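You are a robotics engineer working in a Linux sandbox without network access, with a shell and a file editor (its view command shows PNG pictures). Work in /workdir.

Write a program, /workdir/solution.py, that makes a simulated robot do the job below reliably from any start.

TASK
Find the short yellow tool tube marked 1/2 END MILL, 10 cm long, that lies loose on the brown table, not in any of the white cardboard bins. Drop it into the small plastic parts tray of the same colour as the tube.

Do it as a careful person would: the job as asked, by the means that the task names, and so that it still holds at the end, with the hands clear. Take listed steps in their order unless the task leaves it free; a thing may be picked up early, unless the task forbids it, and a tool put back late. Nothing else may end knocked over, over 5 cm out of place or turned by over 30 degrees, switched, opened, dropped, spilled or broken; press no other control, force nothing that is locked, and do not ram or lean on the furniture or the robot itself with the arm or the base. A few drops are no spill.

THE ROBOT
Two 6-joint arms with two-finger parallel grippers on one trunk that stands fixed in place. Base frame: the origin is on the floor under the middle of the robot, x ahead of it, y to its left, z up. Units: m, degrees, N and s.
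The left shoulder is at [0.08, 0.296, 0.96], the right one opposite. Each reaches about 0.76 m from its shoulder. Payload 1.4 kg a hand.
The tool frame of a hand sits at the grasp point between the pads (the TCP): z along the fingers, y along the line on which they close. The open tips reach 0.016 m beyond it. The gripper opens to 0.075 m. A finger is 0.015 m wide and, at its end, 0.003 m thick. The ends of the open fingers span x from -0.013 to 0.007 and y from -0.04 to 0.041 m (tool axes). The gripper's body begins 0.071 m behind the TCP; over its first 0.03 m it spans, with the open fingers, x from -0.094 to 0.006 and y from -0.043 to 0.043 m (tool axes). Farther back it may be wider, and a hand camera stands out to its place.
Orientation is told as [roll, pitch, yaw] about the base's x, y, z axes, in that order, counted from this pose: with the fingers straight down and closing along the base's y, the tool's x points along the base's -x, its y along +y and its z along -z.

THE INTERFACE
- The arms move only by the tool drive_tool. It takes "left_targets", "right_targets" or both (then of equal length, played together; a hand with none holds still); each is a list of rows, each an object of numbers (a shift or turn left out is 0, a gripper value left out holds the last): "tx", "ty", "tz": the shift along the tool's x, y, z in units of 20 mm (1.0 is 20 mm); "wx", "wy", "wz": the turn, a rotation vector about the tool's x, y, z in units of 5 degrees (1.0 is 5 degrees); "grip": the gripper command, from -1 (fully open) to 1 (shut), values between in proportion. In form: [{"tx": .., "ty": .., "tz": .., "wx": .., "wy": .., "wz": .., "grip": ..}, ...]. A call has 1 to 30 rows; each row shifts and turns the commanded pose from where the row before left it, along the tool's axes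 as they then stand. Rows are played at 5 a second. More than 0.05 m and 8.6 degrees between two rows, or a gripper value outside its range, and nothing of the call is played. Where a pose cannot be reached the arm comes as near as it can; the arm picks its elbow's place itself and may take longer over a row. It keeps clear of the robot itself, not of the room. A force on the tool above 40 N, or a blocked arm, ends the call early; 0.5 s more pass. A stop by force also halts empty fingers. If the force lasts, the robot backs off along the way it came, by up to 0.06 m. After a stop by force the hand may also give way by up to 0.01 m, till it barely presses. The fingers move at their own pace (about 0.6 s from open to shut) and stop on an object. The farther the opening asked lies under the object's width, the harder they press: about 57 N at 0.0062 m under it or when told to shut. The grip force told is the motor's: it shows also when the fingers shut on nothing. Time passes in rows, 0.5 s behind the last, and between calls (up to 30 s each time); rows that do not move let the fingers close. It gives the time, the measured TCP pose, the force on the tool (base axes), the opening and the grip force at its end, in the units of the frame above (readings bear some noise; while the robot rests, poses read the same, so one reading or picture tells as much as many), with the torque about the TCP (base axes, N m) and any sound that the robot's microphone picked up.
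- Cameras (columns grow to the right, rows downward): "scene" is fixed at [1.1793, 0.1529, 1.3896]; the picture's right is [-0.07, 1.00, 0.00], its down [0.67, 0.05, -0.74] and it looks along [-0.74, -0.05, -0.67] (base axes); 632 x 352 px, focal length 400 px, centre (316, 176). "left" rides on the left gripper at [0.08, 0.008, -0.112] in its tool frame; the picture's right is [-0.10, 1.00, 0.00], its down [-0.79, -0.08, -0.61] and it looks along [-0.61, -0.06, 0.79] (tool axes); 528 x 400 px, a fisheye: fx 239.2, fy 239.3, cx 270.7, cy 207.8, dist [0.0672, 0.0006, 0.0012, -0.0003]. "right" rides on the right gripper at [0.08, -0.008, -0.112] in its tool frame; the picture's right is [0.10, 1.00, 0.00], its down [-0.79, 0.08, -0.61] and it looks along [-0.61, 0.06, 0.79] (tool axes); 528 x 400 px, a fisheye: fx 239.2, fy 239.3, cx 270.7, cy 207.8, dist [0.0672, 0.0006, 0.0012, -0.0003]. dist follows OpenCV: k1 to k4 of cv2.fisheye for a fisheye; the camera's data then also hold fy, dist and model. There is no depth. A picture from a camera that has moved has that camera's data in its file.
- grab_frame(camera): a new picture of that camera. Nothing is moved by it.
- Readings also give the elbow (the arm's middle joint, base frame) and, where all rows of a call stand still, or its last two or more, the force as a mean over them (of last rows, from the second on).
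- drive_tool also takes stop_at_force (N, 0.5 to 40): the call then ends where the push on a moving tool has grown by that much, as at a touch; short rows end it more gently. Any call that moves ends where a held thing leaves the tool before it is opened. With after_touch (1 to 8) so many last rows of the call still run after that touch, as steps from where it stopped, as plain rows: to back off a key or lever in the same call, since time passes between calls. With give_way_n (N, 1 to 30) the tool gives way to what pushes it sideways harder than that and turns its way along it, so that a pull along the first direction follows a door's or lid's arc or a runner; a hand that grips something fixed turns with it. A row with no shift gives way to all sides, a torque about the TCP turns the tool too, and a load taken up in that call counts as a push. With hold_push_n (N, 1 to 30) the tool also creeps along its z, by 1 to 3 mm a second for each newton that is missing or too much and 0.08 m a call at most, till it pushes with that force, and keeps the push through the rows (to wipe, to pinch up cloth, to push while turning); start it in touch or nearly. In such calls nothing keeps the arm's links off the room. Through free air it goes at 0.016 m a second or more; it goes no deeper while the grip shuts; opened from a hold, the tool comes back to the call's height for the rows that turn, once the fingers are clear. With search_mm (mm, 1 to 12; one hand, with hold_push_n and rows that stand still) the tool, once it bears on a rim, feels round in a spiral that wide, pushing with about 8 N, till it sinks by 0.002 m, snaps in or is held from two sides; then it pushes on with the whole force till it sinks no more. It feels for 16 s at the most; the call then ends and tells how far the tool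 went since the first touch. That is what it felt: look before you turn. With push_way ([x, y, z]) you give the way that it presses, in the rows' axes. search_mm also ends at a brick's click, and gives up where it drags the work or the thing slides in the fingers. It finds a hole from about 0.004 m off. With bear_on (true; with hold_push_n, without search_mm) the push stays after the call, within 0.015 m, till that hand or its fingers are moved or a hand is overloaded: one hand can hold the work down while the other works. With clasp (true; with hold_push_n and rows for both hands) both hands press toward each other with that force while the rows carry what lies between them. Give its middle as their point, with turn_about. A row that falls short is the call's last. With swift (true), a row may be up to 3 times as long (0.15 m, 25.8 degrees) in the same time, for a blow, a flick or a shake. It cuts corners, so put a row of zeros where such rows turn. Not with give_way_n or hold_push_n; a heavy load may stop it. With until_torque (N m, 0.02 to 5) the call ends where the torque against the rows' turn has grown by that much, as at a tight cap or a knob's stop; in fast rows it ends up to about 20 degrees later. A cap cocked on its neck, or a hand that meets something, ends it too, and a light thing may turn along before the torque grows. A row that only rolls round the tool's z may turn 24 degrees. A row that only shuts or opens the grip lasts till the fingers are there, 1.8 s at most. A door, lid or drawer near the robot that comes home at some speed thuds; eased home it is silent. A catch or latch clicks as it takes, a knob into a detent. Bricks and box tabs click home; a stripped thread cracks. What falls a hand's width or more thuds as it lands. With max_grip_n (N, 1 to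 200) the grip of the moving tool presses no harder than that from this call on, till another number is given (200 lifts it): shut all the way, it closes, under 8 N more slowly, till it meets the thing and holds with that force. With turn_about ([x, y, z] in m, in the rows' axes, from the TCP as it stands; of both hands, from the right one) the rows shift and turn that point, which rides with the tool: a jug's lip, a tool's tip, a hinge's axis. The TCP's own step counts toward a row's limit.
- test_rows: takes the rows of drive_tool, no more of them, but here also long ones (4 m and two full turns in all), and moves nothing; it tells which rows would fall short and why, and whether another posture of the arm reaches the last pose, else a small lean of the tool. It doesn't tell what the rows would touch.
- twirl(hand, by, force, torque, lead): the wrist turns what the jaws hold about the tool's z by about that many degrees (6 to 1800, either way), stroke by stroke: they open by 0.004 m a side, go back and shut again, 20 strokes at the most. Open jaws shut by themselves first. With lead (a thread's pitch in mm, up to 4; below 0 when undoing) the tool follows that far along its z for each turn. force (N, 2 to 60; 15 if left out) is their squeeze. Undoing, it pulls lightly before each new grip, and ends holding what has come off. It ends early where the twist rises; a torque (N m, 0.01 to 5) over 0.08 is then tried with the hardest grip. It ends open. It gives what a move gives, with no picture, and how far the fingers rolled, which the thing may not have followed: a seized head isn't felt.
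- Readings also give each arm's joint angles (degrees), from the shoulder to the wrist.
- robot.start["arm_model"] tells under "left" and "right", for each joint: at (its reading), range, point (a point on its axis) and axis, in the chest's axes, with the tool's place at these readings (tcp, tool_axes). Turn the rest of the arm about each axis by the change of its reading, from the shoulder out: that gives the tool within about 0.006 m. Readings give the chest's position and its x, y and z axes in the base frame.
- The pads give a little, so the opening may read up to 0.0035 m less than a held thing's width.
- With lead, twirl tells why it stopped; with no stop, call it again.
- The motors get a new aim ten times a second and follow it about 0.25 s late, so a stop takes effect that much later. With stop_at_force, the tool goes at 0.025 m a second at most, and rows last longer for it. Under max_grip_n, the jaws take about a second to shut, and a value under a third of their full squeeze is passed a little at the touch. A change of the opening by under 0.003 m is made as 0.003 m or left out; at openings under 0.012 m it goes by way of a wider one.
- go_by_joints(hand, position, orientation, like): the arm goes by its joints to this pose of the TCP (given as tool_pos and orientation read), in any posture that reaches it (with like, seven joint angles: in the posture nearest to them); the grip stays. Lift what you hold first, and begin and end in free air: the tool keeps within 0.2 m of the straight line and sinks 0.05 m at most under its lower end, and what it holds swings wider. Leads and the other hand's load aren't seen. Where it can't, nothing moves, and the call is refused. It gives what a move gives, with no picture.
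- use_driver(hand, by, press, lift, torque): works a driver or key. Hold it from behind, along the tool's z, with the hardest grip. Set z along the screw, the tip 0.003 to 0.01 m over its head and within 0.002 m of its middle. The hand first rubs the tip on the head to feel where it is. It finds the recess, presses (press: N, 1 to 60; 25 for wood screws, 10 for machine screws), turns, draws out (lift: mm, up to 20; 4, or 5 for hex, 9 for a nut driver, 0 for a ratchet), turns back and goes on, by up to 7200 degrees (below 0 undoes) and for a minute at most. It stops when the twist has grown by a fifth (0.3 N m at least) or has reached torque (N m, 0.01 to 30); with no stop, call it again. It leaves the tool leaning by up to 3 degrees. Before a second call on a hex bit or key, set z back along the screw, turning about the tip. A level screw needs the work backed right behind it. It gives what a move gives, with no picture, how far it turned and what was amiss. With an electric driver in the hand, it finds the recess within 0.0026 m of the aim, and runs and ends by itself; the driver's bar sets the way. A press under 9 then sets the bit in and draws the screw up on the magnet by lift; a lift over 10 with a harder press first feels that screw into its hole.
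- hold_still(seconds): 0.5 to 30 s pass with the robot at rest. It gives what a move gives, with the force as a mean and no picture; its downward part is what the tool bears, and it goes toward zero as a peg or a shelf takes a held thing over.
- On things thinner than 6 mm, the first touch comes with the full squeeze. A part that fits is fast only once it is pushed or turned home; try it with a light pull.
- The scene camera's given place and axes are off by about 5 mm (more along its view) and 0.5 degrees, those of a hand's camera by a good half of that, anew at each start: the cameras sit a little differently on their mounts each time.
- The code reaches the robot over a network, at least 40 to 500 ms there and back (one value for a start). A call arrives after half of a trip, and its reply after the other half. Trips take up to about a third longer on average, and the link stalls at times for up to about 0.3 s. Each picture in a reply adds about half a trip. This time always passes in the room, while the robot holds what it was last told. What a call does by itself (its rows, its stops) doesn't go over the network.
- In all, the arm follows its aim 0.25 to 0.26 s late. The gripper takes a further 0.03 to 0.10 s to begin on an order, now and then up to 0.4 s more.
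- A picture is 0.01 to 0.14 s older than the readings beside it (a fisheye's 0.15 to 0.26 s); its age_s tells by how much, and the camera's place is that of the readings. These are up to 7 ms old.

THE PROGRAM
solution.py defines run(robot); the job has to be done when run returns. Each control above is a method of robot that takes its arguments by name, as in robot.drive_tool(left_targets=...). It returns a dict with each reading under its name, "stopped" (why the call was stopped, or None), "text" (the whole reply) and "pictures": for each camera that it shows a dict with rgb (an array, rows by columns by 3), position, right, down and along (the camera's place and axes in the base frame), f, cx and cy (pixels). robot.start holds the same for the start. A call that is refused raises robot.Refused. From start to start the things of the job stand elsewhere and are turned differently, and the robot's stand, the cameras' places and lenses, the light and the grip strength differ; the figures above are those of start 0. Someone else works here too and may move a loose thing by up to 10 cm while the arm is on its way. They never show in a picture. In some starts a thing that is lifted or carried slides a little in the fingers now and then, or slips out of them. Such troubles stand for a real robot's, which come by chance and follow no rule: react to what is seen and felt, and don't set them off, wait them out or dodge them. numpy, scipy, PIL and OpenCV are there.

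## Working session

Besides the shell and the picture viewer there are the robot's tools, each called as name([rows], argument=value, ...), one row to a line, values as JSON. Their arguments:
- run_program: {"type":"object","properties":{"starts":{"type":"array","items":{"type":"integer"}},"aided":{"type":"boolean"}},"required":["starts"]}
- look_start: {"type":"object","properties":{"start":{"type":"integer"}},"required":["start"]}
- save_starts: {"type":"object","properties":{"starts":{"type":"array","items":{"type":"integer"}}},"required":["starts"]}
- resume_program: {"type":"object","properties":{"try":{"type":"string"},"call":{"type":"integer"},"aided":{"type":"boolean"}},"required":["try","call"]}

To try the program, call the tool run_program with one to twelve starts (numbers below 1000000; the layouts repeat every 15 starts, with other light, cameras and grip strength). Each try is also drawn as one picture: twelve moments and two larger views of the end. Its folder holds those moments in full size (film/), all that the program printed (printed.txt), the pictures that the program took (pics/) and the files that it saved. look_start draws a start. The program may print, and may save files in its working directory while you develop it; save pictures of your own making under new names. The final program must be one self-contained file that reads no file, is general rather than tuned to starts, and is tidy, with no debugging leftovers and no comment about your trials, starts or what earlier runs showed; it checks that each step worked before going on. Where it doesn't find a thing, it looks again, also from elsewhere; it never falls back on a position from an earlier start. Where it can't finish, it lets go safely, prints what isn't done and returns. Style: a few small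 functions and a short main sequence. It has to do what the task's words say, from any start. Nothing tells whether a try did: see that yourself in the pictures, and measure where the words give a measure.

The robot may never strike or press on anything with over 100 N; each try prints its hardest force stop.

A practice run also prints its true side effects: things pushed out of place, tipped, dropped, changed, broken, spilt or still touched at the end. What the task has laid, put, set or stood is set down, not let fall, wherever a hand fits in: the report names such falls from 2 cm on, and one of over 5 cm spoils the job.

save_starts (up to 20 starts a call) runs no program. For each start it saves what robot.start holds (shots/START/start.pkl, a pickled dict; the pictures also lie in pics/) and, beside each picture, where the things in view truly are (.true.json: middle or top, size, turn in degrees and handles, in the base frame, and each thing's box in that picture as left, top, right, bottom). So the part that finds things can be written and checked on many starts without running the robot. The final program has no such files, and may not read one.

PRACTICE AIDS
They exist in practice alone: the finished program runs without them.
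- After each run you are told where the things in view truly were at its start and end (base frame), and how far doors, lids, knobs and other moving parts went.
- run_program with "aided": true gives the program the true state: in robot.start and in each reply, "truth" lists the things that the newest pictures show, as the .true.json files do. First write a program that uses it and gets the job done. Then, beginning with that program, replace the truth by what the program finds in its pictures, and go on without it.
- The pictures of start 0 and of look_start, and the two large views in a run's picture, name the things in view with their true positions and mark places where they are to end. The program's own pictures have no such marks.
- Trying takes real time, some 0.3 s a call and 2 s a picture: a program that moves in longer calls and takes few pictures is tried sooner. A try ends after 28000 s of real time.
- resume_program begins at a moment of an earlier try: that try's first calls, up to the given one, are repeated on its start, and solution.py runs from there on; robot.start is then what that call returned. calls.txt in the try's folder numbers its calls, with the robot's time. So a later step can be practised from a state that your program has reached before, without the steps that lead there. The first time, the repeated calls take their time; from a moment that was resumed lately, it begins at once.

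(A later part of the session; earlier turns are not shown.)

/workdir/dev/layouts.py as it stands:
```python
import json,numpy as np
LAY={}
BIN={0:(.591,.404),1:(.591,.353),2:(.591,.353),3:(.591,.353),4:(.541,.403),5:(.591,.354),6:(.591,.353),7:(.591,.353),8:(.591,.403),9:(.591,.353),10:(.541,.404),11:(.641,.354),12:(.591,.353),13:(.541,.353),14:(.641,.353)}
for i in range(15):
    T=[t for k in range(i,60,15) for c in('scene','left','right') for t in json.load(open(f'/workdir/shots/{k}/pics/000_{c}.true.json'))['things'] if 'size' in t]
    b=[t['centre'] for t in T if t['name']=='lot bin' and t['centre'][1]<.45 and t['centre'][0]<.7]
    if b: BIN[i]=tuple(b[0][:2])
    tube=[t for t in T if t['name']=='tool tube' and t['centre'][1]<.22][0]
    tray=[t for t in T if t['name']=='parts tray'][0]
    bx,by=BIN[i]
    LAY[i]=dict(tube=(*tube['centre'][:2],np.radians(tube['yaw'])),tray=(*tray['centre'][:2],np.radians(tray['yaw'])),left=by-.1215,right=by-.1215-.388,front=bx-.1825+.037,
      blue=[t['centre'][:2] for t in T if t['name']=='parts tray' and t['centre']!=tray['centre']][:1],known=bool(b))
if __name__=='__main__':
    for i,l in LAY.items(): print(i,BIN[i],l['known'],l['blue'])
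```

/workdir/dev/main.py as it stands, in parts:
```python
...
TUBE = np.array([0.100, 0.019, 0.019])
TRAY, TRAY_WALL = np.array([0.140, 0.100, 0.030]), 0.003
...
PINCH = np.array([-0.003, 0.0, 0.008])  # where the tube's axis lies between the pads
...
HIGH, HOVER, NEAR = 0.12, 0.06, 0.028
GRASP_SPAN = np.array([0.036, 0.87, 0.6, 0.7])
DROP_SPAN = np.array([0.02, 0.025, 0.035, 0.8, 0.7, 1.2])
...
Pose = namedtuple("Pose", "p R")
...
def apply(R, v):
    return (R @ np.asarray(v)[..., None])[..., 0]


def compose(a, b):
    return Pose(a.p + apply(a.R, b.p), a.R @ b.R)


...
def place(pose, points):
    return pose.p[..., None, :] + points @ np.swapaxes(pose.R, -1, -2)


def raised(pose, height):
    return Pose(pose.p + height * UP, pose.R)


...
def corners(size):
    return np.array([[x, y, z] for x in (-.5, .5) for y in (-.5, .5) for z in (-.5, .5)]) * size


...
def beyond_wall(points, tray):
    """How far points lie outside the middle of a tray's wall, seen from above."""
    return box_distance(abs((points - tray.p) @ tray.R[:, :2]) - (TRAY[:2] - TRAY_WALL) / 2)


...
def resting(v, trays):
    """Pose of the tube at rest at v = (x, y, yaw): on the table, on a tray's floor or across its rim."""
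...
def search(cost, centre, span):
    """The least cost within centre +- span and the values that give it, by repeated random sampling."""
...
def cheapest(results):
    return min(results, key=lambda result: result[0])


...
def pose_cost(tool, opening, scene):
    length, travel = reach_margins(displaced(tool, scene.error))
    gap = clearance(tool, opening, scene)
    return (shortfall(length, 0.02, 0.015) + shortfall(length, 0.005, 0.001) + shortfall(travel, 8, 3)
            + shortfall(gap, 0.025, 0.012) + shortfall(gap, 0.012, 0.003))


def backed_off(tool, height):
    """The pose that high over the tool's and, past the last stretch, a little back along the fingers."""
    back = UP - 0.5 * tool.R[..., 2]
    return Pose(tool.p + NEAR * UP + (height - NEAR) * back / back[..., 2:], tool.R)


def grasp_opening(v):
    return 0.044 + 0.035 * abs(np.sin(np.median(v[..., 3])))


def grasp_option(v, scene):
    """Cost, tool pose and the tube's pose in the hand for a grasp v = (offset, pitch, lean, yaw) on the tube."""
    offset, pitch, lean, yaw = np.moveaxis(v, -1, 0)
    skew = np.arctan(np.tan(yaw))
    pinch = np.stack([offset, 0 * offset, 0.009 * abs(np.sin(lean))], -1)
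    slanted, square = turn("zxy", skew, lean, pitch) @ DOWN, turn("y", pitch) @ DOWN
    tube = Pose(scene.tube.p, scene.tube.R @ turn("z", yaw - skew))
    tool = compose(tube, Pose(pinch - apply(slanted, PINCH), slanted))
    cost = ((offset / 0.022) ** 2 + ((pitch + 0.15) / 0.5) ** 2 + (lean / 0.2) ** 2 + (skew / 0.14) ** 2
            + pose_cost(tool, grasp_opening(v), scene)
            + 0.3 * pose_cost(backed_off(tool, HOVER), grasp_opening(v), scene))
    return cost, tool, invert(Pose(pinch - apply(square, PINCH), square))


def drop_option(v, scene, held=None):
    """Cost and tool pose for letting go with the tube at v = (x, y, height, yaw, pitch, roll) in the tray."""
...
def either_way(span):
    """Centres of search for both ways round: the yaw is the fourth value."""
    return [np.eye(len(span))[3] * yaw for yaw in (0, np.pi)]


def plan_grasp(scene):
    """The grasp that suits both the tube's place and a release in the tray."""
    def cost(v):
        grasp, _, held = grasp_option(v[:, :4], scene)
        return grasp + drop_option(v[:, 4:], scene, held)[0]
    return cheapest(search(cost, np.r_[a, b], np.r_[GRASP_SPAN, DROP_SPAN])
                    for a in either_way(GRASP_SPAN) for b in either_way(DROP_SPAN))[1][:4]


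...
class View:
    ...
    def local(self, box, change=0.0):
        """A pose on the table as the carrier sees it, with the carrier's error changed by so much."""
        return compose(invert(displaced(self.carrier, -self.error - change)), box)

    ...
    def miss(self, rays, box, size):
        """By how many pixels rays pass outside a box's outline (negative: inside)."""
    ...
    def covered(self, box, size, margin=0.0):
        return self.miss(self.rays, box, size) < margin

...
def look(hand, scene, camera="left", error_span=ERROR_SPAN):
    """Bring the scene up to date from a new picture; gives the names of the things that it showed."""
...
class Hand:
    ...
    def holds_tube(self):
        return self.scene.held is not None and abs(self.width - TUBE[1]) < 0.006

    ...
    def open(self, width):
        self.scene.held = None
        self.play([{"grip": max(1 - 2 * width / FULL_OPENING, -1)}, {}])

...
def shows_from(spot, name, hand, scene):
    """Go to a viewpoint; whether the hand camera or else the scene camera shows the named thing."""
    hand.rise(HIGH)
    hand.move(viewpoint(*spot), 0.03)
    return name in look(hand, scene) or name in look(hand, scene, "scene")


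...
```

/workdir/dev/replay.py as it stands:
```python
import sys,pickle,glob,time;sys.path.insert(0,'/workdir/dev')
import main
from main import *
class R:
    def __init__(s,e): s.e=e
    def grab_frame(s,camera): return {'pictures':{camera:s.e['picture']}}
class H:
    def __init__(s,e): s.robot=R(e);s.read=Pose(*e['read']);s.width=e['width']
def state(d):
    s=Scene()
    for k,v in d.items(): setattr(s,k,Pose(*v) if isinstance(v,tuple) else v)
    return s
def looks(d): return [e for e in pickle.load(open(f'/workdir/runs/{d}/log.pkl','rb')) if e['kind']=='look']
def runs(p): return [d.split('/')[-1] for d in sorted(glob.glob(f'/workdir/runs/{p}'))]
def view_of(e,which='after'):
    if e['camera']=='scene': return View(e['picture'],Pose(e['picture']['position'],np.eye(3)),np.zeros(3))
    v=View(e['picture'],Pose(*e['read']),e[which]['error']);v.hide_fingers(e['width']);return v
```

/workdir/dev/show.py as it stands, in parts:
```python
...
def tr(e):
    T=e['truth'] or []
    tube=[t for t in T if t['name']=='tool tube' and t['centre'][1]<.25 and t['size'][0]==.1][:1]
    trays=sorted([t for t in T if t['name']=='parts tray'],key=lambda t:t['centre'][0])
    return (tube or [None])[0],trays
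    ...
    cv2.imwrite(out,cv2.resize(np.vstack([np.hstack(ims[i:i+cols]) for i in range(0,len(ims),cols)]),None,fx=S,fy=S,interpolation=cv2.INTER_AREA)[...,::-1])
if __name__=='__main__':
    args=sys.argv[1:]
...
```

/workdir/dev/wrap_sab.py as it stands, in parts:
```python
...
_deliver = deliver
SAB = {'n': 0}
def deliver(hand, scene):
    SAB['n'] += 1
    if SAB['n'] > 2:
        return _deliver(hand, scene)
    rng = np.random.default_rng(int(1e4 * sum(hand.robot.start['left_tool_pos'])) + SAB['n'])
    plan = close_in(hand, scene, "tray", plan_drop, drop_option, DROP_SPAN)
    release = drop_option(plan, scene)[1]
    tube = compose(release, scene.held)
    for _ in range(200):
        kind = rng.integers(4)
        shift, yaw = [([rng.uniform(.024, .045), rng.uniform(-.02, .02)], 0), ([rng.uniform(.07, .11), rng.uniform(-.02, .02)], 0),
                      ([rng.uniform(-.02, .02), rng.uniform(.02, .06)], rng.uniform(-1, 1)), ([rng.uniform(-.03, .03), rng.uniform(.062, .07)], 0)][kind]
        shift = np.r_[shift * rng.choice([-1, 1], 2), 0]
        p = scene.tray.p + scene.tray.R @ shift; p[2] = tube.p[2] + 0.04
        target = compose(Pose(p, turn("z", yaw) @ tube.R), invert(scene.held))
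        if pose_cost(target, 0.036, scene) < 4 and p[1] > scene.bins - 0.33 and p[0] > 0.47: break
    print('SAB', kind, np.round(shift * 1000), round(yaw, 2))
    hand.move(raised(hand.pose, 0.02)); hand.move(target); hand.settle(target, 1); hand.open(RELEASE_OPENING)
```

run_program(starts=[46,47,49,51,52,54,56,58], aided=true)

```text
start 46: the program ran to its end; ended at 76 s after 43 calls; force stops 0; side effects: none; picture: runs/013_start46/film.png
truly, at the start (base frame, m): tool tube middle [0.628, 0.175, 0.749], turned -12.0 degrees; parts tray middle [0.574, -0.045, 0.755], turned -116.0 degrees; tool tube middle [0.533, 0.377, 0.753], turned -177.0 degrees; drill bit middle [0.596, 0.312, 0.748], turned -176.0 degrees; tool tube middle [0.62, 0.27, 0.756], turned 3.0 degrees; lot bin middle [0.591, 0.353, 0.838], turned -90.0 degrees; drill bit middle [0.62, 0.413, 0.747], turned -176.0 degrees; tool tube middle [0.527, 0.515, 0.759], turned -4.0 degrees; tool tube middle [0.623, 0.446, 0.756], turned 0.0 degrees; tool tube middle [0.531, 0.563, 0.753], turned 7.0 degrees; end mill middle [0.503, 0.594, 0.75], turned -1.0 degrees
truly, at the end (base frame, m): tool tube middle [0.579, -0.033, 0.752], turned -168.0 degrees; parts tray middle [0.575, -0.046, 0.755], turned -117.0 degrees; tool tube middle [0.62, 0.27, 0.756], turned 3.0 degrees; flange nut middle [0.846, -0.01, 0.751], turned -50.0 degrees; flange nut middle [0.846, 0.03, 0.751], turned -70.0 degrees; flange nut middle [0.846, 0.07, 0.751], turned -90.0 degrees; drill bit middle [0.596, 0.312, 0.748], turned -176.0 degrees; parts tray middle [0.866, 0.03, 0.755], turned -90.0 degrees; flange nut middle [0.886, -0.01, 0.751], turned 10.0 degrees; flange nut middle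 [0.886, 0.03, 0.751], turned -10.0 degrees; flange nut middle [0.886, 0.07, 0.751], turned -30.0 degrees; lot bin middle [0.591, 0.353, 0.838], turned -90.0 degrees; tool tube middle [0.533, 0.377, 0.753], turned -177.0 degrees
SAB 0 [ 39. -15.   0.] 0
Done: the tube lies in the yellow tray.
clock 75.7 looks 13

start 47: the program ran to its end; ended at 664 s after 319 calls; force stops 0; side effects: none; picture: runs/013_start47/film.png
truly, at the start (base frame, m): tool tube middle [0.715, 0.161, 0.749], turned -20.0 degrees; parts tray middle [0.593, -0.061, 0.755], turned -151.0 degrees; tool tube middle [0.527, 0.515, 0.759], turned -4.0 degrees; end mill middle [0.503, 0.594, 0.75], turned -1.0 degrees; tool tube middle [0.531, 0.563, 0.753], turned 7.0 degrees; tool tube middle [0.504, 0.633, 0.756], turned -168.0 degrees; tool tube middle [0.533, 0.377, 0.753], turned -177.0 degrees; tool tube middle [0.522, 0.687, 0.759], turned 8.0 degrees; tool tube middle [0.623, 0.446, 0.756], turned 0.0 degrees; lot bin middle [0.591, 0.353, 0.838], turned -90.0 degrees; drill bit middle [0.62, 0.413, 0.747], turned -176.0 degrees; lot bin middle [0.595, 0.602, 0.838], turned -90.0 degrees; drill bit middle [0.596, 0.312, 0.748], turned -176.0 degrees
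truly, at the end (base frame, m): tool tube middle [0.568, -0.058, 0.752], turned 43.0 degrees; parts tray middle [0.574, -0.059, 0.755], turned -151.0 degrees; tool tube middle [0.62, 0.27, 0.756], turned 3.0 degrees; tool tube middle [0.533, 0.377, 0.753], turned -177.0 degrees; drill bit middle [0.596, 0.312, 0.748], turned -176.0 degrees; lot bin middle [0.591, 0.353, 0.838], turned -90.0 degrees; horizontal mill emergency stop middle [0.338, -0.55, 1.22], slid to 0.0 (shut 0.0, open 0.008)
truly, parts that move: horizontal mill emergency stop slides from 0 (shut) to 8 (open) mm: 0 at the start, 0 to 0 on the way, 0 at the end; horizontal mill narrow cabinet door turns from 0 (shut) to 110 (open) degrees: -0 at the start, -0 to -0 on the way, -0 at the end
SAB 2 [14. 57.  0.] 0.05
Setback: the tray is out of sight.
Setback: the tray is out of sight.
CUT None ['left hand out of reach, approached as far as the arm can: row 25 (row 25: joint 6 at its end (1 is at the shoulder); short by 0.003 m and 3.0 degrees)']
CUT None ['left hand out of reach, approached as far as the arm can: row 1 (row 1: joint 6 at its end (1 is at the shoulder); short by 0.005 m and 1.0 degrees)']
Setback: the tube isn't seen steadily from close by.
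Setback: the tube isn't seen steadily from close by.
Setback: the tube isn't seen steadily from close by.
Setback: the tube isn't seen steadily from close by.
Setback: the tube isn't seen steadily from close by.
Setback: the tube isn't seen steadily from close by.
Not done: the tube still lies outside the yellow tray.
clock 663.1 looks 136

start 49: the program ran to its end; ended at 69 s after 43 calls; force stops 0; side effects: none; picture: runs/013_start49/film.png
truly, at the start (base frame, m): tool tube middle [0.426, 0.128, 0.749], turned 25.0 degrees; parts tray middle [0.467, -0.04, 0.755], turned 98.0 degrees; tool tube middle [0.57, 0.32, 0.756], turned 3.0 degrees; drill bit middle [0.546, 0.362, 0.748], turned -176.0 degrees; tool tube middle [0.483, 0.427, 0.753], turned -177.0 degrees; lot bin middle [0.541, 0.403, 0.838], turned -90.0 degrees; drill bit middle [0.57, 0.463, 0.747], turned -176.0 degrees; flange nut middle [0.699, 0.12, 0.751], turned -90.0 degrees; tool tube middle [0.573, 0.496, 0.756], turned 0.0 degrees; horizontal mill narrow cabinet door middle [0.516, -0.239, 1.363], turned to 0.0 degrees (shut 0.0, open 110.0); flange nut middle [0.699, 0.08, 0.751], turned -70.0 degrees; tool tube middle [0.477, 0.565, 0.759], turned -4.0 degrees
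truly, at the end (base frame, m): tool tube middle [0.479, -0.009, 0.767], turned -117.0 degrees; parts tray middle [0.467, -0.04, 0.755], turned 98.0 degrees; flange nut middle [0.699, 0.04, 0.751], turned -50.0 degrees; flange nut middle [0.699, 0.08, 0.751], turned -70.0 degrees; flange nut middle [0.699, 0.12, 0.751], turned -90.0 degrees; parts tray middle [0.719, 0.08, 0.755], turned -90.0 degrees; flange nut middle [0.739, 0.04, 0.751], turned 10.0 degrees; flange nut middle [0.739, 0.08, 0.751], turned -10.0 degrees; flange nut middle [0.739, 0.12, 0.751], turned -30.0 degrees
truly, parts that move: horizontal mill narrow cabinet door turns from 0 (shut) to 110 (open) degrees: 0 at the start, 0 to 0 on the way, 0 at the end
SAB 0 [-29.  12.   0.] 0
Done: the tube lies in the yellow tray.
clock 68.4 looks 13

start 51: the program ran to its end; ended at 63 s after 33 calls; force stops 0; side effects: none; picture: runs/013_start51/film.png
truly, at the start (base frame, m): tool tube middle [0.568, 0.105, 0.749], turned 131.0 degrees; parts tray middle [0.558, -0.071, 0.755], turned -9.0 degrees; tool tube middle [0.527, 0.515, 0.759], turned -4.0 degrees; end mill middle [0.503, 0.594, 0.75], turned -1.0 degrees; tool tube middle [0.531, 0.563, 0.753], turned 7.0 degrees; tool tube middle [0.504, 0.633, 0.756], turned -168.0 degrees; tool tube middle [0.533, 0.377, 0.753], turned -177.0 degrees; tool tube middle [0.522, 0.687, 0.759], turned 8.0 degrees; tool tube middle [0.623, 0.446, 0.756], turned 0.0 degrees; lot bin middle [0.591, 0.353, 0.838], turned -90.0 degrees; drill bit middle [0.62, 0.413, 0.747], turned -176.0 degrees; lot bin middle [0.595, 0.602, 0.838], turned -90.0 degrees; drill bit middle [0.596, 0.312, 0.748], turned -176.0 degrees
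truly, at the end (base frame, m): tool tube middle [0.531, -0.105, 0.766], turned 178.0 degrees; parts tray middle [0.556, -0.078, 0.755], turned -10.0 degrees; flange nut middle [0.796, -0.01, 0.751], turned -50.0 degrees; flange nut middle [0.796, 0.03, 0.751], turned -70.0 degrees; flange nut middle [0.796, 0.07, 0.751], turned -90.0 degrees; parts tray middle [0.816, 0.03, 0.755], turned -90.0 degrees; flange nut middle [0.836, -0.01, 0.751], turned 10.0 degrees; tool tube middle [0.62, 0.27, 0.756], turned 3.0 degrees; flange nut middle [0.836, 0.03, 0.751], turned -10.0 degrees; flange nut middle [0.836, 0.07, 0.751], turned -30.0 degrees; lot bin middle [0.591, 0.353, 0.838], turned -90.0 degrees; tool tube middle [0.533, 0.377, 0.753], turned -177.0 degrees
truly, parts that move: horizontal mill emergency stop slides from 0 (shut) to 8 (open) mm: 0 at the start, 0 to 0 on the way, 0 at the end
SAB 0 [-24.  14.   0.] 0
Done: the tube lies in the yellow tray.
clock 62.1 looks 10

start 52: the program ran to its end; ended at 53 s after 32 calls; force stops 0; side effects: none; picture: runs/013_start52/film.png
truly, at the start (base frame, m): tool tube middle [0.509, 0.094, 0.749], turned 79.0 degrees; parts tray middle [0.488, -0.073, 0.755], turned -105.0 degrees; tool tube middle [0.527, 0.515, 0.759], turned -4.0 degrees; end mill middle [0.503, 0.594, 0.75], turned -1.0 degrees; tool tube middle [0.533, 0.377, 0.753], turned -177.0 degrees; tool tube middle [0.531, 0.563, 0.753], turned 7.0 degrees; tool tube middle [0.504, 0.633, 0.756], turned -168.0 degrees; tool tube middle [0.522, 0.687, 0.759], turned 8.0 degrees; lot bin middle [0.591, 0.353, 0.838], turned -90.0 degrees; tool tube middle [0.623, 0.446, 0.756], turned 0.0 degrees; drill bit middle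 [0.62, 0.413, 0.747], turned -176.0 degrees; drill bit middle [0.596, 0.312, 0.748], turned -176.0 degrees; lot bin middle [0.595, 0.602, 0.838], turned -90.0 degrees
truly, at the end (base frame, m): tool tube middle [0.513, -0.063, 0.752], turned 56.0 degrees; parts tray middle [0.489, -0.072, 0.755], turned -105.0 degrees; flange nut middle [0.718, -0.01, 0.751], turned -50.0 degrees; flange nut middle [0.718, 0.03, 0.751], turned -70.0 degrees; flange nut middle [0.718, 0.07, 0.751], turned -90.0 degrees; parts tray middle [0.738, 0.03, 0.755], turned -90.0 degrees; flange nut middle [0.758, -0.01, 0.751], turned 10.0 degrees; flange nut middle [0.758, 0.03, 0.751], turned -10.0 degrees; flange nut middle [0.758, 0.07, 0.751], turned -30.0 degrees; tool tube middle [0.62, 0.27, 0.756], turned 3.0 degrees; drill bit middle [0.596, 0.312, 0.748], turned -176.0 degrees
SAB 0 [33.  7.  0.] 0
Done: the tube lies in the yellow tray.
clock 53.3 looks 10

start 54: the program ran to its end; ended at 74 s after 40 calls; force stops 0; side effects: none; picture: runs/013_start54/film.png
truly, at the start (base frame, m): tool tube middle [0.494, 0.155, 0.749], turned -91.0 degrees; parts tray middle [0.596, 0.006, 0.755], turned -63.0 degrees; tool tube middle [0.533, 0.377, 0.753], turned -177.0 degrees; tool tube middle [0.62, 0.27, 0.756], turned 3.0 degrees; drill bit middle [0.595, 0.313, 0.748], turned -176.0 degrees; lot bin middle [0.591, 0.354, 0.838], turned -90.0 degrees
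truly, at the end (base frame, m): tool tube middle [0.585, 0.021, 0.752], turned 106.0 degrees; parts tray middle [0.596, 0.008, 0.755], turned -63.0 degrees; tool tube middle [0.62, 0.27, 0.756], turned 3.0 degrees; flange nut middle [0.799, 0.03, 0.751], turned -70.0 degrees; flange nut middle [0.799, -0.01, 0.751], turned -50.0 degrees; flange nut middle [0.799, 0.07, 0.751], turned -90.0 degrees; parts tray middle [0.819, 0.03, 0.755], turned -90.0 degrees; drill bit middle [0.595, 0.313, 0.748], turned -176.0 degrees; flange nut middle [0.839, 0.03, 0.751], turned -10.0 degrees; flange nut middle [0.839, -0.01, 0.751], turned 10.0 degrees; flange nut middle [0.839, 0.07, 0.751], turned -30.0 degrees; lot bin middle [0.591, 0.354, 0.838], turned -90.0 degrees; tool tube middle [0.533, 0.377, 0.753], turned -177.0 degrees; drill bit middle [0.62, 0.413, 0.747], turned -176.0 degrees; tool tube middle [0.623, 0.446, 0.756], turned 0.0 degrees
SAB 2 [  9. -43.   0.] 0.89
Done: the tube lies in the yellow tray.
clock 73.2 looks 12

start 56: the program ran to its end; ended at 46 s after 31 calls; force stops 0; side effects: none; picture: runs/013_start56/film.png
truly, at the start (base frame, m): tool tube middle [0.528, 0.16, 0.749], turned -168.0 degrees; parts tray middle [0.573, -0.038, 0.755], turned -41.0 degrees; tool tube middle [0.583, 0.377, 0.753], turned -177.0 degrees; tool tube middle [0.67, 0.27, 0.756], turned 3.0 degrees; lot bin middle [0.641, 0.353, 0.838], turned -90.0 degrees; tool tube middle [0.577, 0.515, 0.759], turned -4.0 degrees; drill bit middle [0.67, 0.413, 0.747], turned -176.0 degrees
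truly, at the end (base frame, m): tool tube middle [0.555, -0.025, 0.752], turned 87.0 degrees; parts tray middle [0.573, -0.039, 0.755], turned -43.0 degrees; tool tube middle [0.67, 0.27, 0.756], turned 3.0 degrees; flange nut middle [0.853, 0.03, 0.751], turned -70.0 degrees; flange nut middle [0.853, 0.07, 0.751], turned -90.0 degrees; parts tray middle [0.873, 0.03, 0.755], turned -90.0 degrees; flange nut middle [0.893, -0.01, 0.751], turned 10.0 degrees; flange nut middle [0.893, 0.03, 0.751], turned -10.0 degrees; flange nut middle [0.893, 0.07, 0.751], turned -30.0 degrees; lot bin middle [0.641, 0.353, 0.838], turned -90.0 degrees; tool tube middle [0.583, 0.377, 0.753], turned -177.0 degrees
SAB 0 [-28.  17.   0.] 0
Done: the tube lies in the yellow tray.
clock 45.4 looks 10

start 58: the program ran to its end; ended at 52 s after 30 calls; force stops 0; side effects: none; picture: runs/013_start58/film.png
truly, at the start (base frame, m): tool tube middle [0.447, 0.107, 0.749], turned -105.0 degrees; parts tray middle [0.507, -0.047, 0.755], turned -68.0 degrees; tool tube middle [0.57, 0.27, 0.756], turned 3.0 degrees; tool tube middle [0.483, 0.377, 0.753], turned -177.0 degrees; drill bit middle [0.545, 0.313, 0.748], turned -176.0 degrees; lot bin middle [0.541, 0.354, 0.838], turned -90.0 degrees; drill bit middle [0.57, 0.413, 0.747], turned -176.0 degrees
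truly, at the end (base frame, m): tool tube middle [0.497, -0.052, 0.752], turned 99.0 degrees; parts tray middle [0.504, -0.049, 0.755], turned -68.0 degrees; flange nut middle [0.703, -0.01, 0.751], turned -50.0 degrees; flange nut middle [0.703, 0.03, 0.751], turned -70.0 degrees; flange nut middle [0.703, 0.07, 0.751], turned -90.0 degrees; parts tray middle [0.723, 0.03, 0.755], turned -90.0 degrees; flange nut middle [0.743, -0.01, 0.751], turned 10.0 degrees; flange nut middle [0.743, 0.03, 0.751], turned -10.0 degrees; flange nut middle [0.743, 0.07, 0.751], turned -30.0 degrees; tool tube middle [0.57, 0.27, 0.756], turned 3.0 degrees; drill bit middle [0.545, 0.313, 0.748], turned -176.0 degrees; lot bin middle [0.541, 0.354, 0.838], turned -90.0 degrees; tool tube middle [0.483, 0.377, 0.753], turned -177.0 degrees
SAB 2 [ -4. -34.   0.] 0.2
Done: the tube lies in the yellow tray.
clock 52.2 looks 10
```

```bash
cd /workdir && python dev/show.py t 013_start47 | cut -c1-130 | sed -n '9,24p;48,66p'; python dev/show.py s 013_start47 10 12 13 14 15 16 50 51 52 53 54 55
```

```text
 7 close_ left  z 93 w18 err[-0. -1.  6.] wall 7 tray(-9 -4 0|1) held(-3 -3 2|0)tilt 6/14
 8 close_ left  z 76 w18 err[-0. -1.  5.] wall 7 tray(-10 -5 0|0) held(-3 -4 2|-1)tilt 8/17 blue
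 9 shows_ left  z266 w36 err[-2.  0.  2.] wall 17 tray(-16 23 0|0) tube(-8 18 0|-1) blue
10 close_ left  z141 w45 err[-2.  0.  5.] wall 17 tray(-9 0 0|0) tube(-8 0 0|0) blue
11 close_ left  z 79 w45 err[-2.  0.  4.] wall 17 tube(-6 -3 0|0) blue
12 close_ left  z 47 w45 err[-2.  0.  4.] wall 17 tube(-4 -2 0|1) blue
13 pick   left  z 75 w21 err[-2.  0.  4.] wall 17 held(-1 -5 4|0)tilt 0/91
14 close_ left  z 86 w21 err[-1.  7. 28.] wall 17 tray(24 0 -69|9) held(-1 -5 -22|1)tilt 16/80
15 close_ left  z136 w21 err[-4.  3. 42.] wall 17 tray(79 -72 -134|-79) held(0 0 -34|0)tilt 11/65 blue
16 close_ left  z286 w21 err[-4.  3. 42.] wall 17 held(-3 1 -34|-2)tilt 38/126
17 shows_ left  z296 w21 err[-4.  3. 42.] wall 21 held(2 1 -37|0)tilt 3/86 blue
18 shows_ scene z296 w21 err[-4.  3. 42.] wall 21 held(2 1 -37|0)tilt 3/86
19 shows_ left  z260 w21 err[-4.  3. 42.] wall 11 held(0 -2 -35|1)tilt 13/86 blue
20 shows_ scene z260 w21 err[-4.  3. 42.] wall 11 held(0 -2 -35|1)tilt 13/86
21 shows_ left  z247 w21 err[-4.  3. 42.] wall 15 held(1 0 -38|0)tilt 8/86
22 shows_ scene z247 w21 err[-4.  3. 42.] wall 15 held(1 0 -38|0)tilt 8/86
46 close_ left  z 55 w45 err[-0.  1.  8.] wall 1 tray(-7 -2 0|0) tube(-4 -2 0|0)
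47 pick   left  z 80 w18 err[-0.  1.  9.] wall 1 tray(-7 -3 0|0) held(-1 -3 -5|-1)tilt 0/77
48 close_ left  z110 w18 err[-1.  1.  9.] wall 1 tray(-8 -3 0|0) held(-1 -2 -3|-1)tilt 12/72
49 close_ left  z 78 w18 err[-1.  1.  9.] wall 1 tray(-7 -2 0|0) held(0 -2 -4|-1)tilt 11/72
50 shows_ left  z267 w35 err[-1.  0.  7.] wall 9 tray(-10 14 0|0) blue
51 shows_ scene z267 w35 err[-1.  0.  7.] wall -7 tube(60 -25 16|-42) blue
52 close_ left  z191 w44 err[-1.  0.  9.] wall -1 tray(-9 0 0|0) CONTENT
53 shows_ left  z268 w44 err[-1.  1.  7.] wall 7 tray(-10 12 0|0) blue
54 shows_ scene z268 w44 err[-1.  1.  7.] wall -7 tube(60 -18 22|-41) blue
55 close_ left  z201 w48 err[-1.  0. 14.] wall -7 tray(5 6 0|1) CONTENT
56 shows_ left  z274 w48 err[-0.  1. 11.] wall 7 tray(-9 14 0|0) blue CONTENT
57 shows_ scene z274 w48 err[-0.  1. 11.] wall -7 tube(58 -21 20|-42) blue
58 close_ left  z200 w48 err[ 0.  0. 14.] wall -7 tray(4 4 0|1) CONTENT
59 shows_ left  z273 w48 err[ 0.  1. 11.] wall 5 tray(-10 12 0|0) blue
60 shows_ scene z273 w48 err[ 0.  1. 11.] wall -7 tube(60 -15 26|-42) blue
61 close_ left  z210 w48 err[ 0. -0. 15.] wall -7 tray(3 4 0|0) CONTENT
62 shows_ left  z276 w48 err[ 0.  1. 11.] wall 5 tray(-10 11 0|0) blue CONTENT
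63 shows_ scene z276 w48 err[ 0.  1. 11.] wall -7 tube(59 -15 26|-43) blue
64 shows_ left  z271 w48 err[0. 0. 9.] wall 5 tray(-10 11 0|1) blue
```

View /tmp/m0.png

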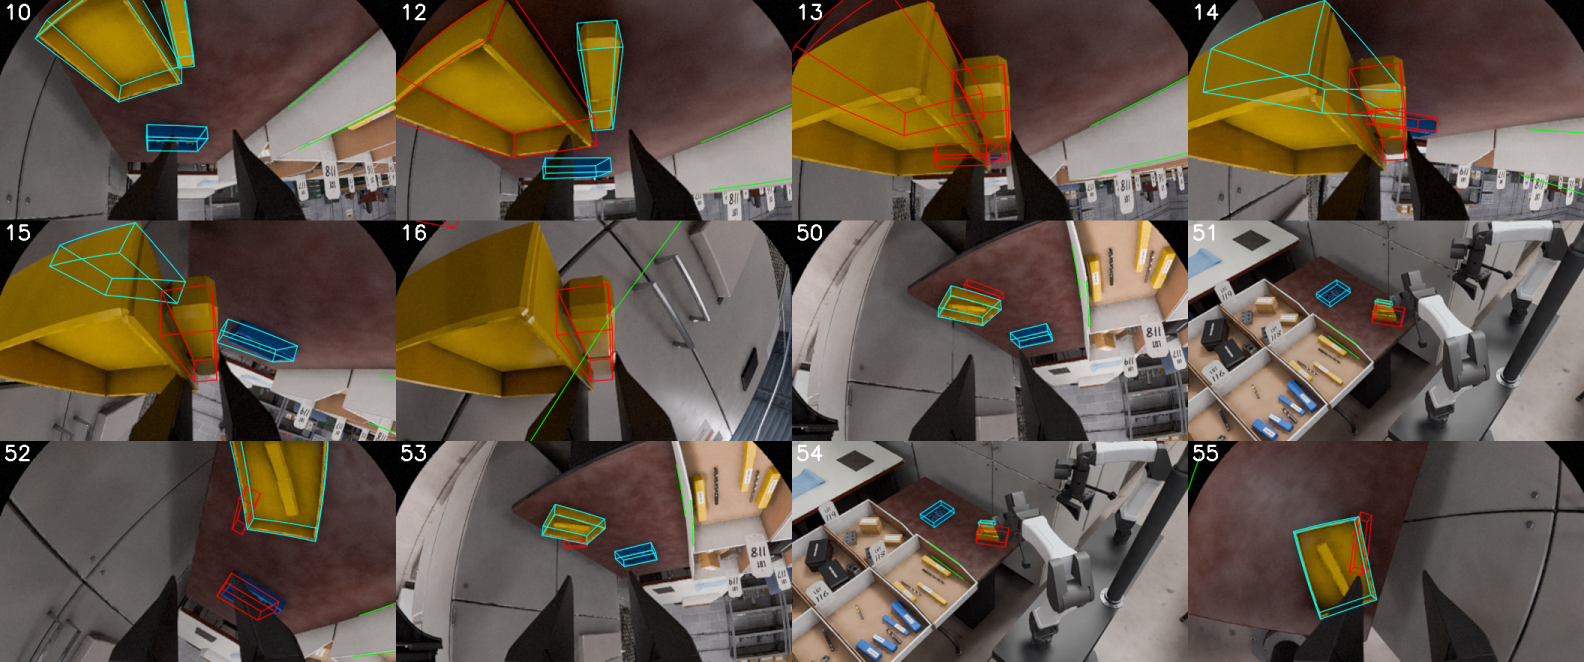

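```bash
cd /workdir && cat > /tmp/t4.py <<'E'
import sys;sys.path.insert(0,'/workdir/dev')
from replay import *
import cam
from show import tr
rows=[]
for d in ['013_start49','013_start51','013_start56','013_start54']:
    row=[]
    for e in looks(d)[-3:]:
        pic=e['picture'];v=view_of(e);a=e['after'];im=np.ascontiguousarray((255*(pic['rgb']/255)**.8).astype(np.uint8))
        m=v.covered(v.local(Pose(*a['tray'])),TRAY) if e['camera']=='left' else v.covered(v.local(Pose(*a['tray'])),TRAY)
        ys,xs=np.nonzero(m);cx,cy=xs.mean(),ys.mean();r=.7*max(np.ptp(xs),np.ptp(ys));s=300/(2*r)
        M=np.array([[s,0,150-s*cx],[0,s,150-s*cy]]);o=cv2.warpAffine(im,M,(300,300),flags=cv2.INTER_CUBIC)
        mm=cv2.warpAffine(m.astype(np.float32),M,(300,300))>.5;cv2.drawContours(o,cv2.findContours(mm.astype(np.uint8),0,1)[0],-1,(0,255,255),1);row.append(o)
    rows.append(np.hstack(row))
cv2.imwrite('/tmp/m0.png',np.vstack([np.hstack(rows[:2]),np.hstack(rows[2:])])[...,::-1])
E
python /tmp/t4.py
```

```text
(no output)
```

View /tmp/m0.png

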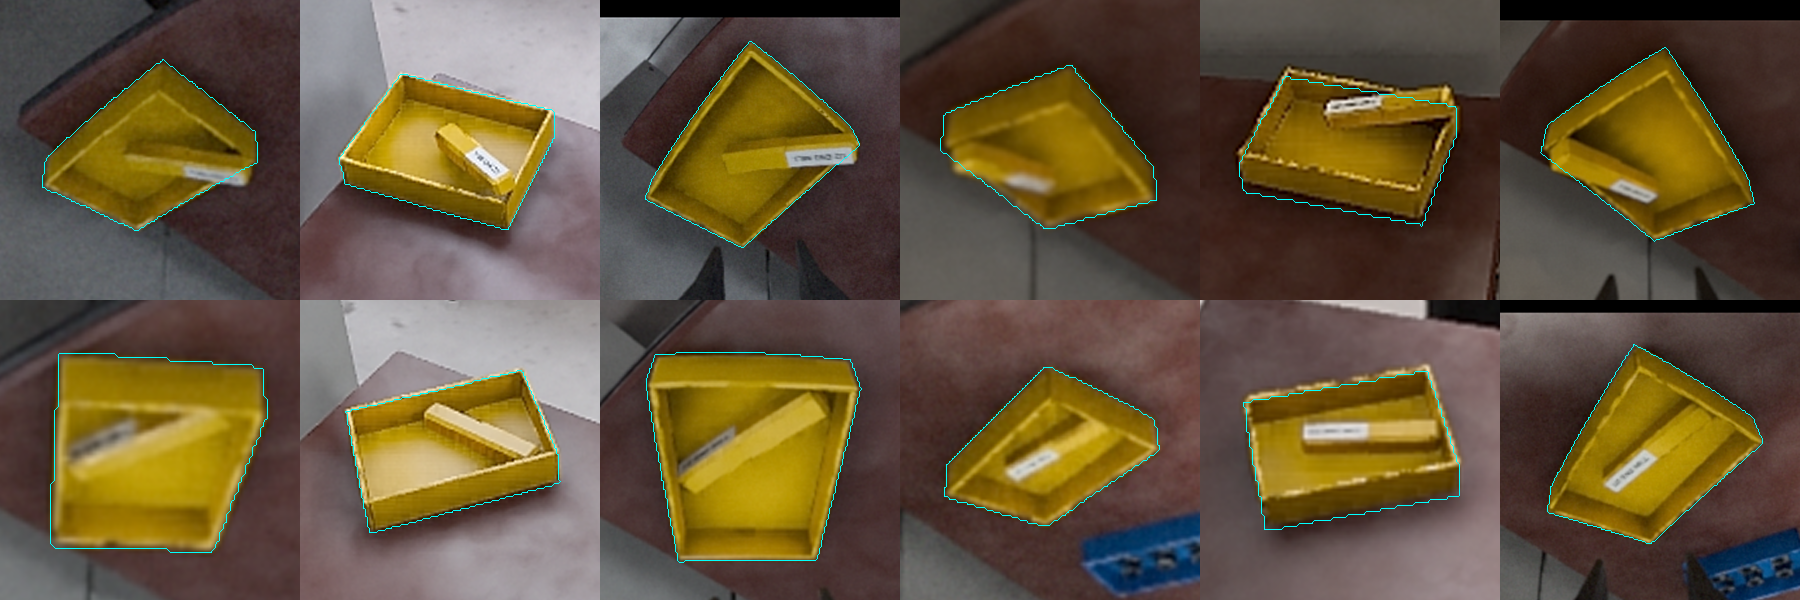

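```bash
cd /workdir && python - <<'E'
p='dev/main.py';s=open(p).read()
def rep(a,b):
    global s
    assert s.count(a)==1,(s.count(a),a)
    s=s.replace(a,b)
rep("GRASP_SPAN = np.array([0.036, 0.87, 0.6, 0.7])","GRASP_SPAN = np.array([0.036, 0.87, 0.6, 0.7, 0.008])")
rep('''def grasp_option(v, scene):
    """Cost, tool pose and the tube's pose in the hand for a grasp v = (offset, pitch, lean, yaw) on the tube."""
    offset, pitch, lean, yaw = np.moveaxis(v, -1, 0)
''','''def straddles_wall(tool, opening, scene):
    """Whether one finger is inside a tray and the other outside, so that they would pinch its wall."""
    tips = place(tool, PINCH + np.outer([-0.5, 0.5], [0, opening, 0]))
    return np.any([beyond_wall(tips, tray).prod(-1) < 0 for tray in scene.trays], 0)


def grasp_option(v, scene):
    """Cost, tool pose and the tube's pose in the hand for a grasp v = (offset, pitch, lean, yaw, aside)."""
    offset, pitch, lean, yaw, aside = np.moveaxis(v, -1, 0)
''')
rep('''    tool = compose(tube, Pose(pinch - apply(slanted, PINCH), slanted))
    cost = ((offset / 0.022) ** 2 + ((pitch + 0.15) / 0.5) ** 2 + (lean / 0.2) ** 2 + (skew / 0.14) ** 2
            + pose_cost(tool, grasp_opening(v), scene)
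            + 0.3 * pose_cost(backed_off(tool, HOVER), grasp_opening(v), scene))
''','''    tool = compose(tube, Pose(pinch - apply(slanted, PINCH + aside[..., None] * [0, 1, 0]), slanted))
    opening = grasp_opening(v)
    cost = ((offset / 0.022) ** 2 + ((pitch + 0.15) / 0.5) ** 2 + (lean / 0.2) ** 2 + (skew / 0.14) ** 2
            + (aside / 0.003) ** 2 + 100 * straddles_wall(tool, opening, scene)
            + pose_cost(tool, opening, scene) + 0.3 * pose_cost(backed_off(tool, HOVER), opening, scene))
''')
rep('''        grasp, _, held = grasp_option(v[:, :4], scene)
        return grasp + drop_option(v[:, 4:], scene, held)[0]''','''        grasp, _, held = grasp_option(v[:, :5], scene)
        return grasp + drop_option(v[:, 5:], scene, held)[0]''')
rep("for b in either_way(DROP_SPAN))[1][:4]","for b in either_way(DROP_SPAN))[1][:5]")
rep("abs(self.width - TUBE[1]) < 0.006","-0.005 < self.width - TUBE[1] < 0.0015")
rep('''    return name in look(hand, scene) or name in look(hand, scene, "scene")''','''    return any({"tray", name} <= set(look(hand, scene, camera)) for camera in ("left", "scene"))''')
open(p,'w').write(s)
E
cat > dev/proto_in.py <<'E'
import sys;sys.path.insert(0,'/workdir/dev')
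from replay import *
import cam
from show import tr,err
from multiprocessing import Pool
def edges_of(view,scene):
    def outline(height,shrink): return view.miss(view.rays,view.local(raised(scene.tray,height-TRAY[2]/2)),np.r_[TRAY[:2]-shrink,0])
    px=view.focal/np.linalg.norm(view.local(scene.tray).p-view.origin)*0.001
    rim,floor=outline(TRAY[2],TRAY_WALL),outline(TRAY_WALL,2*TRAY_WALL)
    plain=view.covered(view.local(scene.tray),TRAY,-3*px)&view.free&(abs(rim)>1.5+3*px)&((abs(floor)>1+2*px)|(rim>0))
    for c in corners(TRAY-TRAY_WALL)[::2]*[1,1,0]:
        plain&=~view.covered(view.local(compose(scene.tray,Pose(c,np.eye(3)))),[0.006,0.006,TRAY[2]],1.5)
    gy,gx=np.gradient(np.log(cv2.GaussianBlur(view.green,(0,0),1.0)+10))
    return plain,gx,gy
def fit(view,scene):
    plain,gx,gy=edges_of(view,scene);slope=np.hypot(gx,gy)
    base=np.median(slope[plain]);w=np.clip((slope-2*base)/0.04,0,1)*plain
    idx=np.random.default_rng(0).permutation(np.flatnonzero(w>0.3))[:200]
    if len(idx)<10: return None,w,(0,0,0)
    rays,ww=view.rays.reshape(-1,3)[idx],w.ravel()[idx]
    def cost(v):
        m=view.miss(rays,view.local(resting(v,scene.trays)),TUBE)
        return (ww*(1-np.exp(-np.maximum(m,0)**2/4)-0.5*np.exp(-m**2/4))).sum(-1)/ww.sum()
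    c,v=cheapest(search(cost,np.r_[scene.tray.p[:2],yaw],np.array([.06,.06,.5])) for yaw in np.arange(4)*np.pi/4)
    P=resting(v,scene.trays);m=view.miss(rays,view.local(P),TUBE)
    return P,w,(c,(m<2).mean(),(w>.3).sum()/plain.sum())
def job(a):
    d,k=a;e=looks(d)[k];s=state(e['after']);view=view_of(e);P,w,st=fit(view,s);t,_=tr(e)
    pic=e['picture'];im=np.ascontiguousarray((255*(pic['rgb']/255)**.8).astype(np.uint8));im[w>.3]=(im[w>.3]*.5+[127,0,127])
    m=view.covered(view.local(s.tray),TRAY);ys,xs=np.nonzero(m);cx,cy=xs.mean(),ys.mean();r=.6*max(np.ptp(xs),np.ptp(ys));sc=200/(2*r)
    M=np.array([[sc,0,100-sc*cx],[0,sc,100-sc*cy]]);o=cv2.warpAffine(im,M,(200,200),flags=cv2.INTER_CUBIC)
    if P: 
        mm=cv2.warpAffine(view.covered(view.local(P),TUBE).astype(np.float32),M,(200,200))>.5;cv2.drawContours(o,cv2.findContours(mm.astype(np.uint8),0,1)[0],-1,(0,255,255),1)
    cv2.putText(o,'%s %s'%(d.split('start')[1],P and '%d'%((P.p[2]-.74)*1000)),(2,14),0,.5,(255,255,255),1);cv2.putText(o,'%.2f %.2f %.2f'%st,(2,195),0,.5,(255,255,255),1)
    return o
if __name__=='__main__':
    J=[(d,len(looks(d))-1) for d in runs('01[0-3]*') if 'start47' not in d][-26:]+[(d,2) for d in runs('009_start2[0-4]')]+[('013_start47',55)]
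    with Pool(2) as p: ims=p.map(job,J)
    while len(ims)%8: ims.append(0*ims[0])
    cv2.imwrite('/tmp/m0.png',np.vstack([np.hstack(ims[i:i+8]) for i in range(0,len(ims),8)])[...,::-1])
E
time OMP_NUM_THREADS=1 python dev/proto_in.py
```

```text
real	0m6.090s
user	0m9.538s
sys	0m1.063s
```

View /tmp/m0.png

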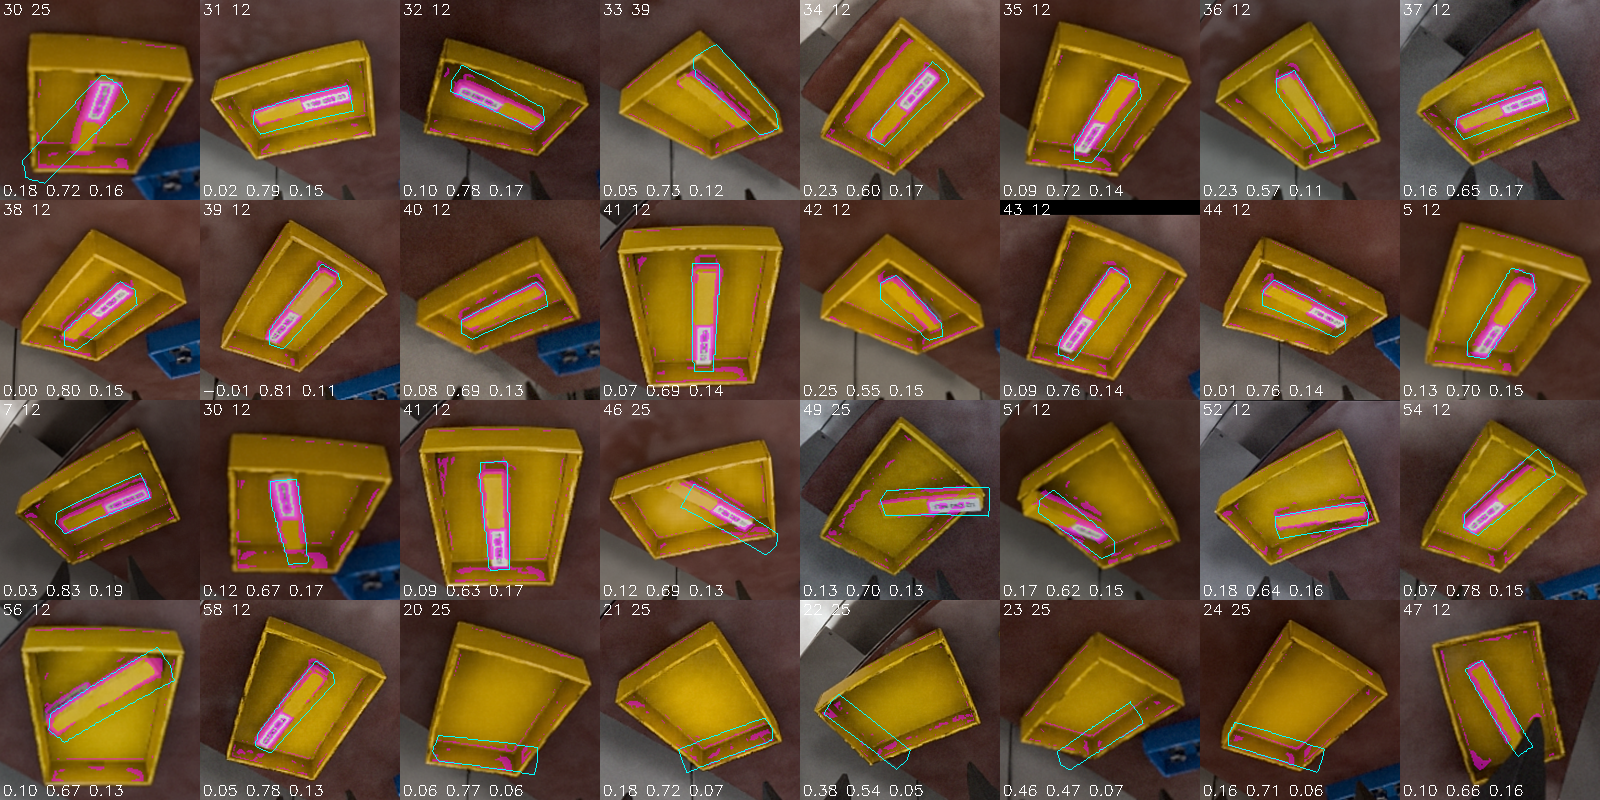

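```bash
cd /workdir && python - <<'E'
p='dev/wrap_sab.py';s=open(p).read()
s=s.replace('''    if SAB['n'] > 2:
        return _deliver(hand, scene)
    rng = np.random.default_rng(int(1e4 * sum(hand.robot.start['left_tool_pos'])) + SAB['n'])
''','''    rng = np.random.default_rng(int(1e4 * sum(hand.robot.start['left_tool_pos'])) + SAB['n'])
    if SAB['n'] > 1:
        if SAB['n'] == 2:
            a = rng.uniform(1.5, 4.7); scene.tray = Pose(scene.tray.p + 0.09 * np.array([np.cos(a), -np.sin(a), 0]), scene.tray.R); print('SAB tray', round(a, 1))
        return _deliver(hand, scene)
''').replace("kind = rng.integers(4)","kind = rng.choice([1, 3, 3])").replace("rng.uniform(.062, .07)","rng.uniform(.064, .08)")
open(p,'w').write(s)
E
cat dev/main.py dev/wrap.py dev/wrap_sab.py > solution.py
```

```text
(no output)
```

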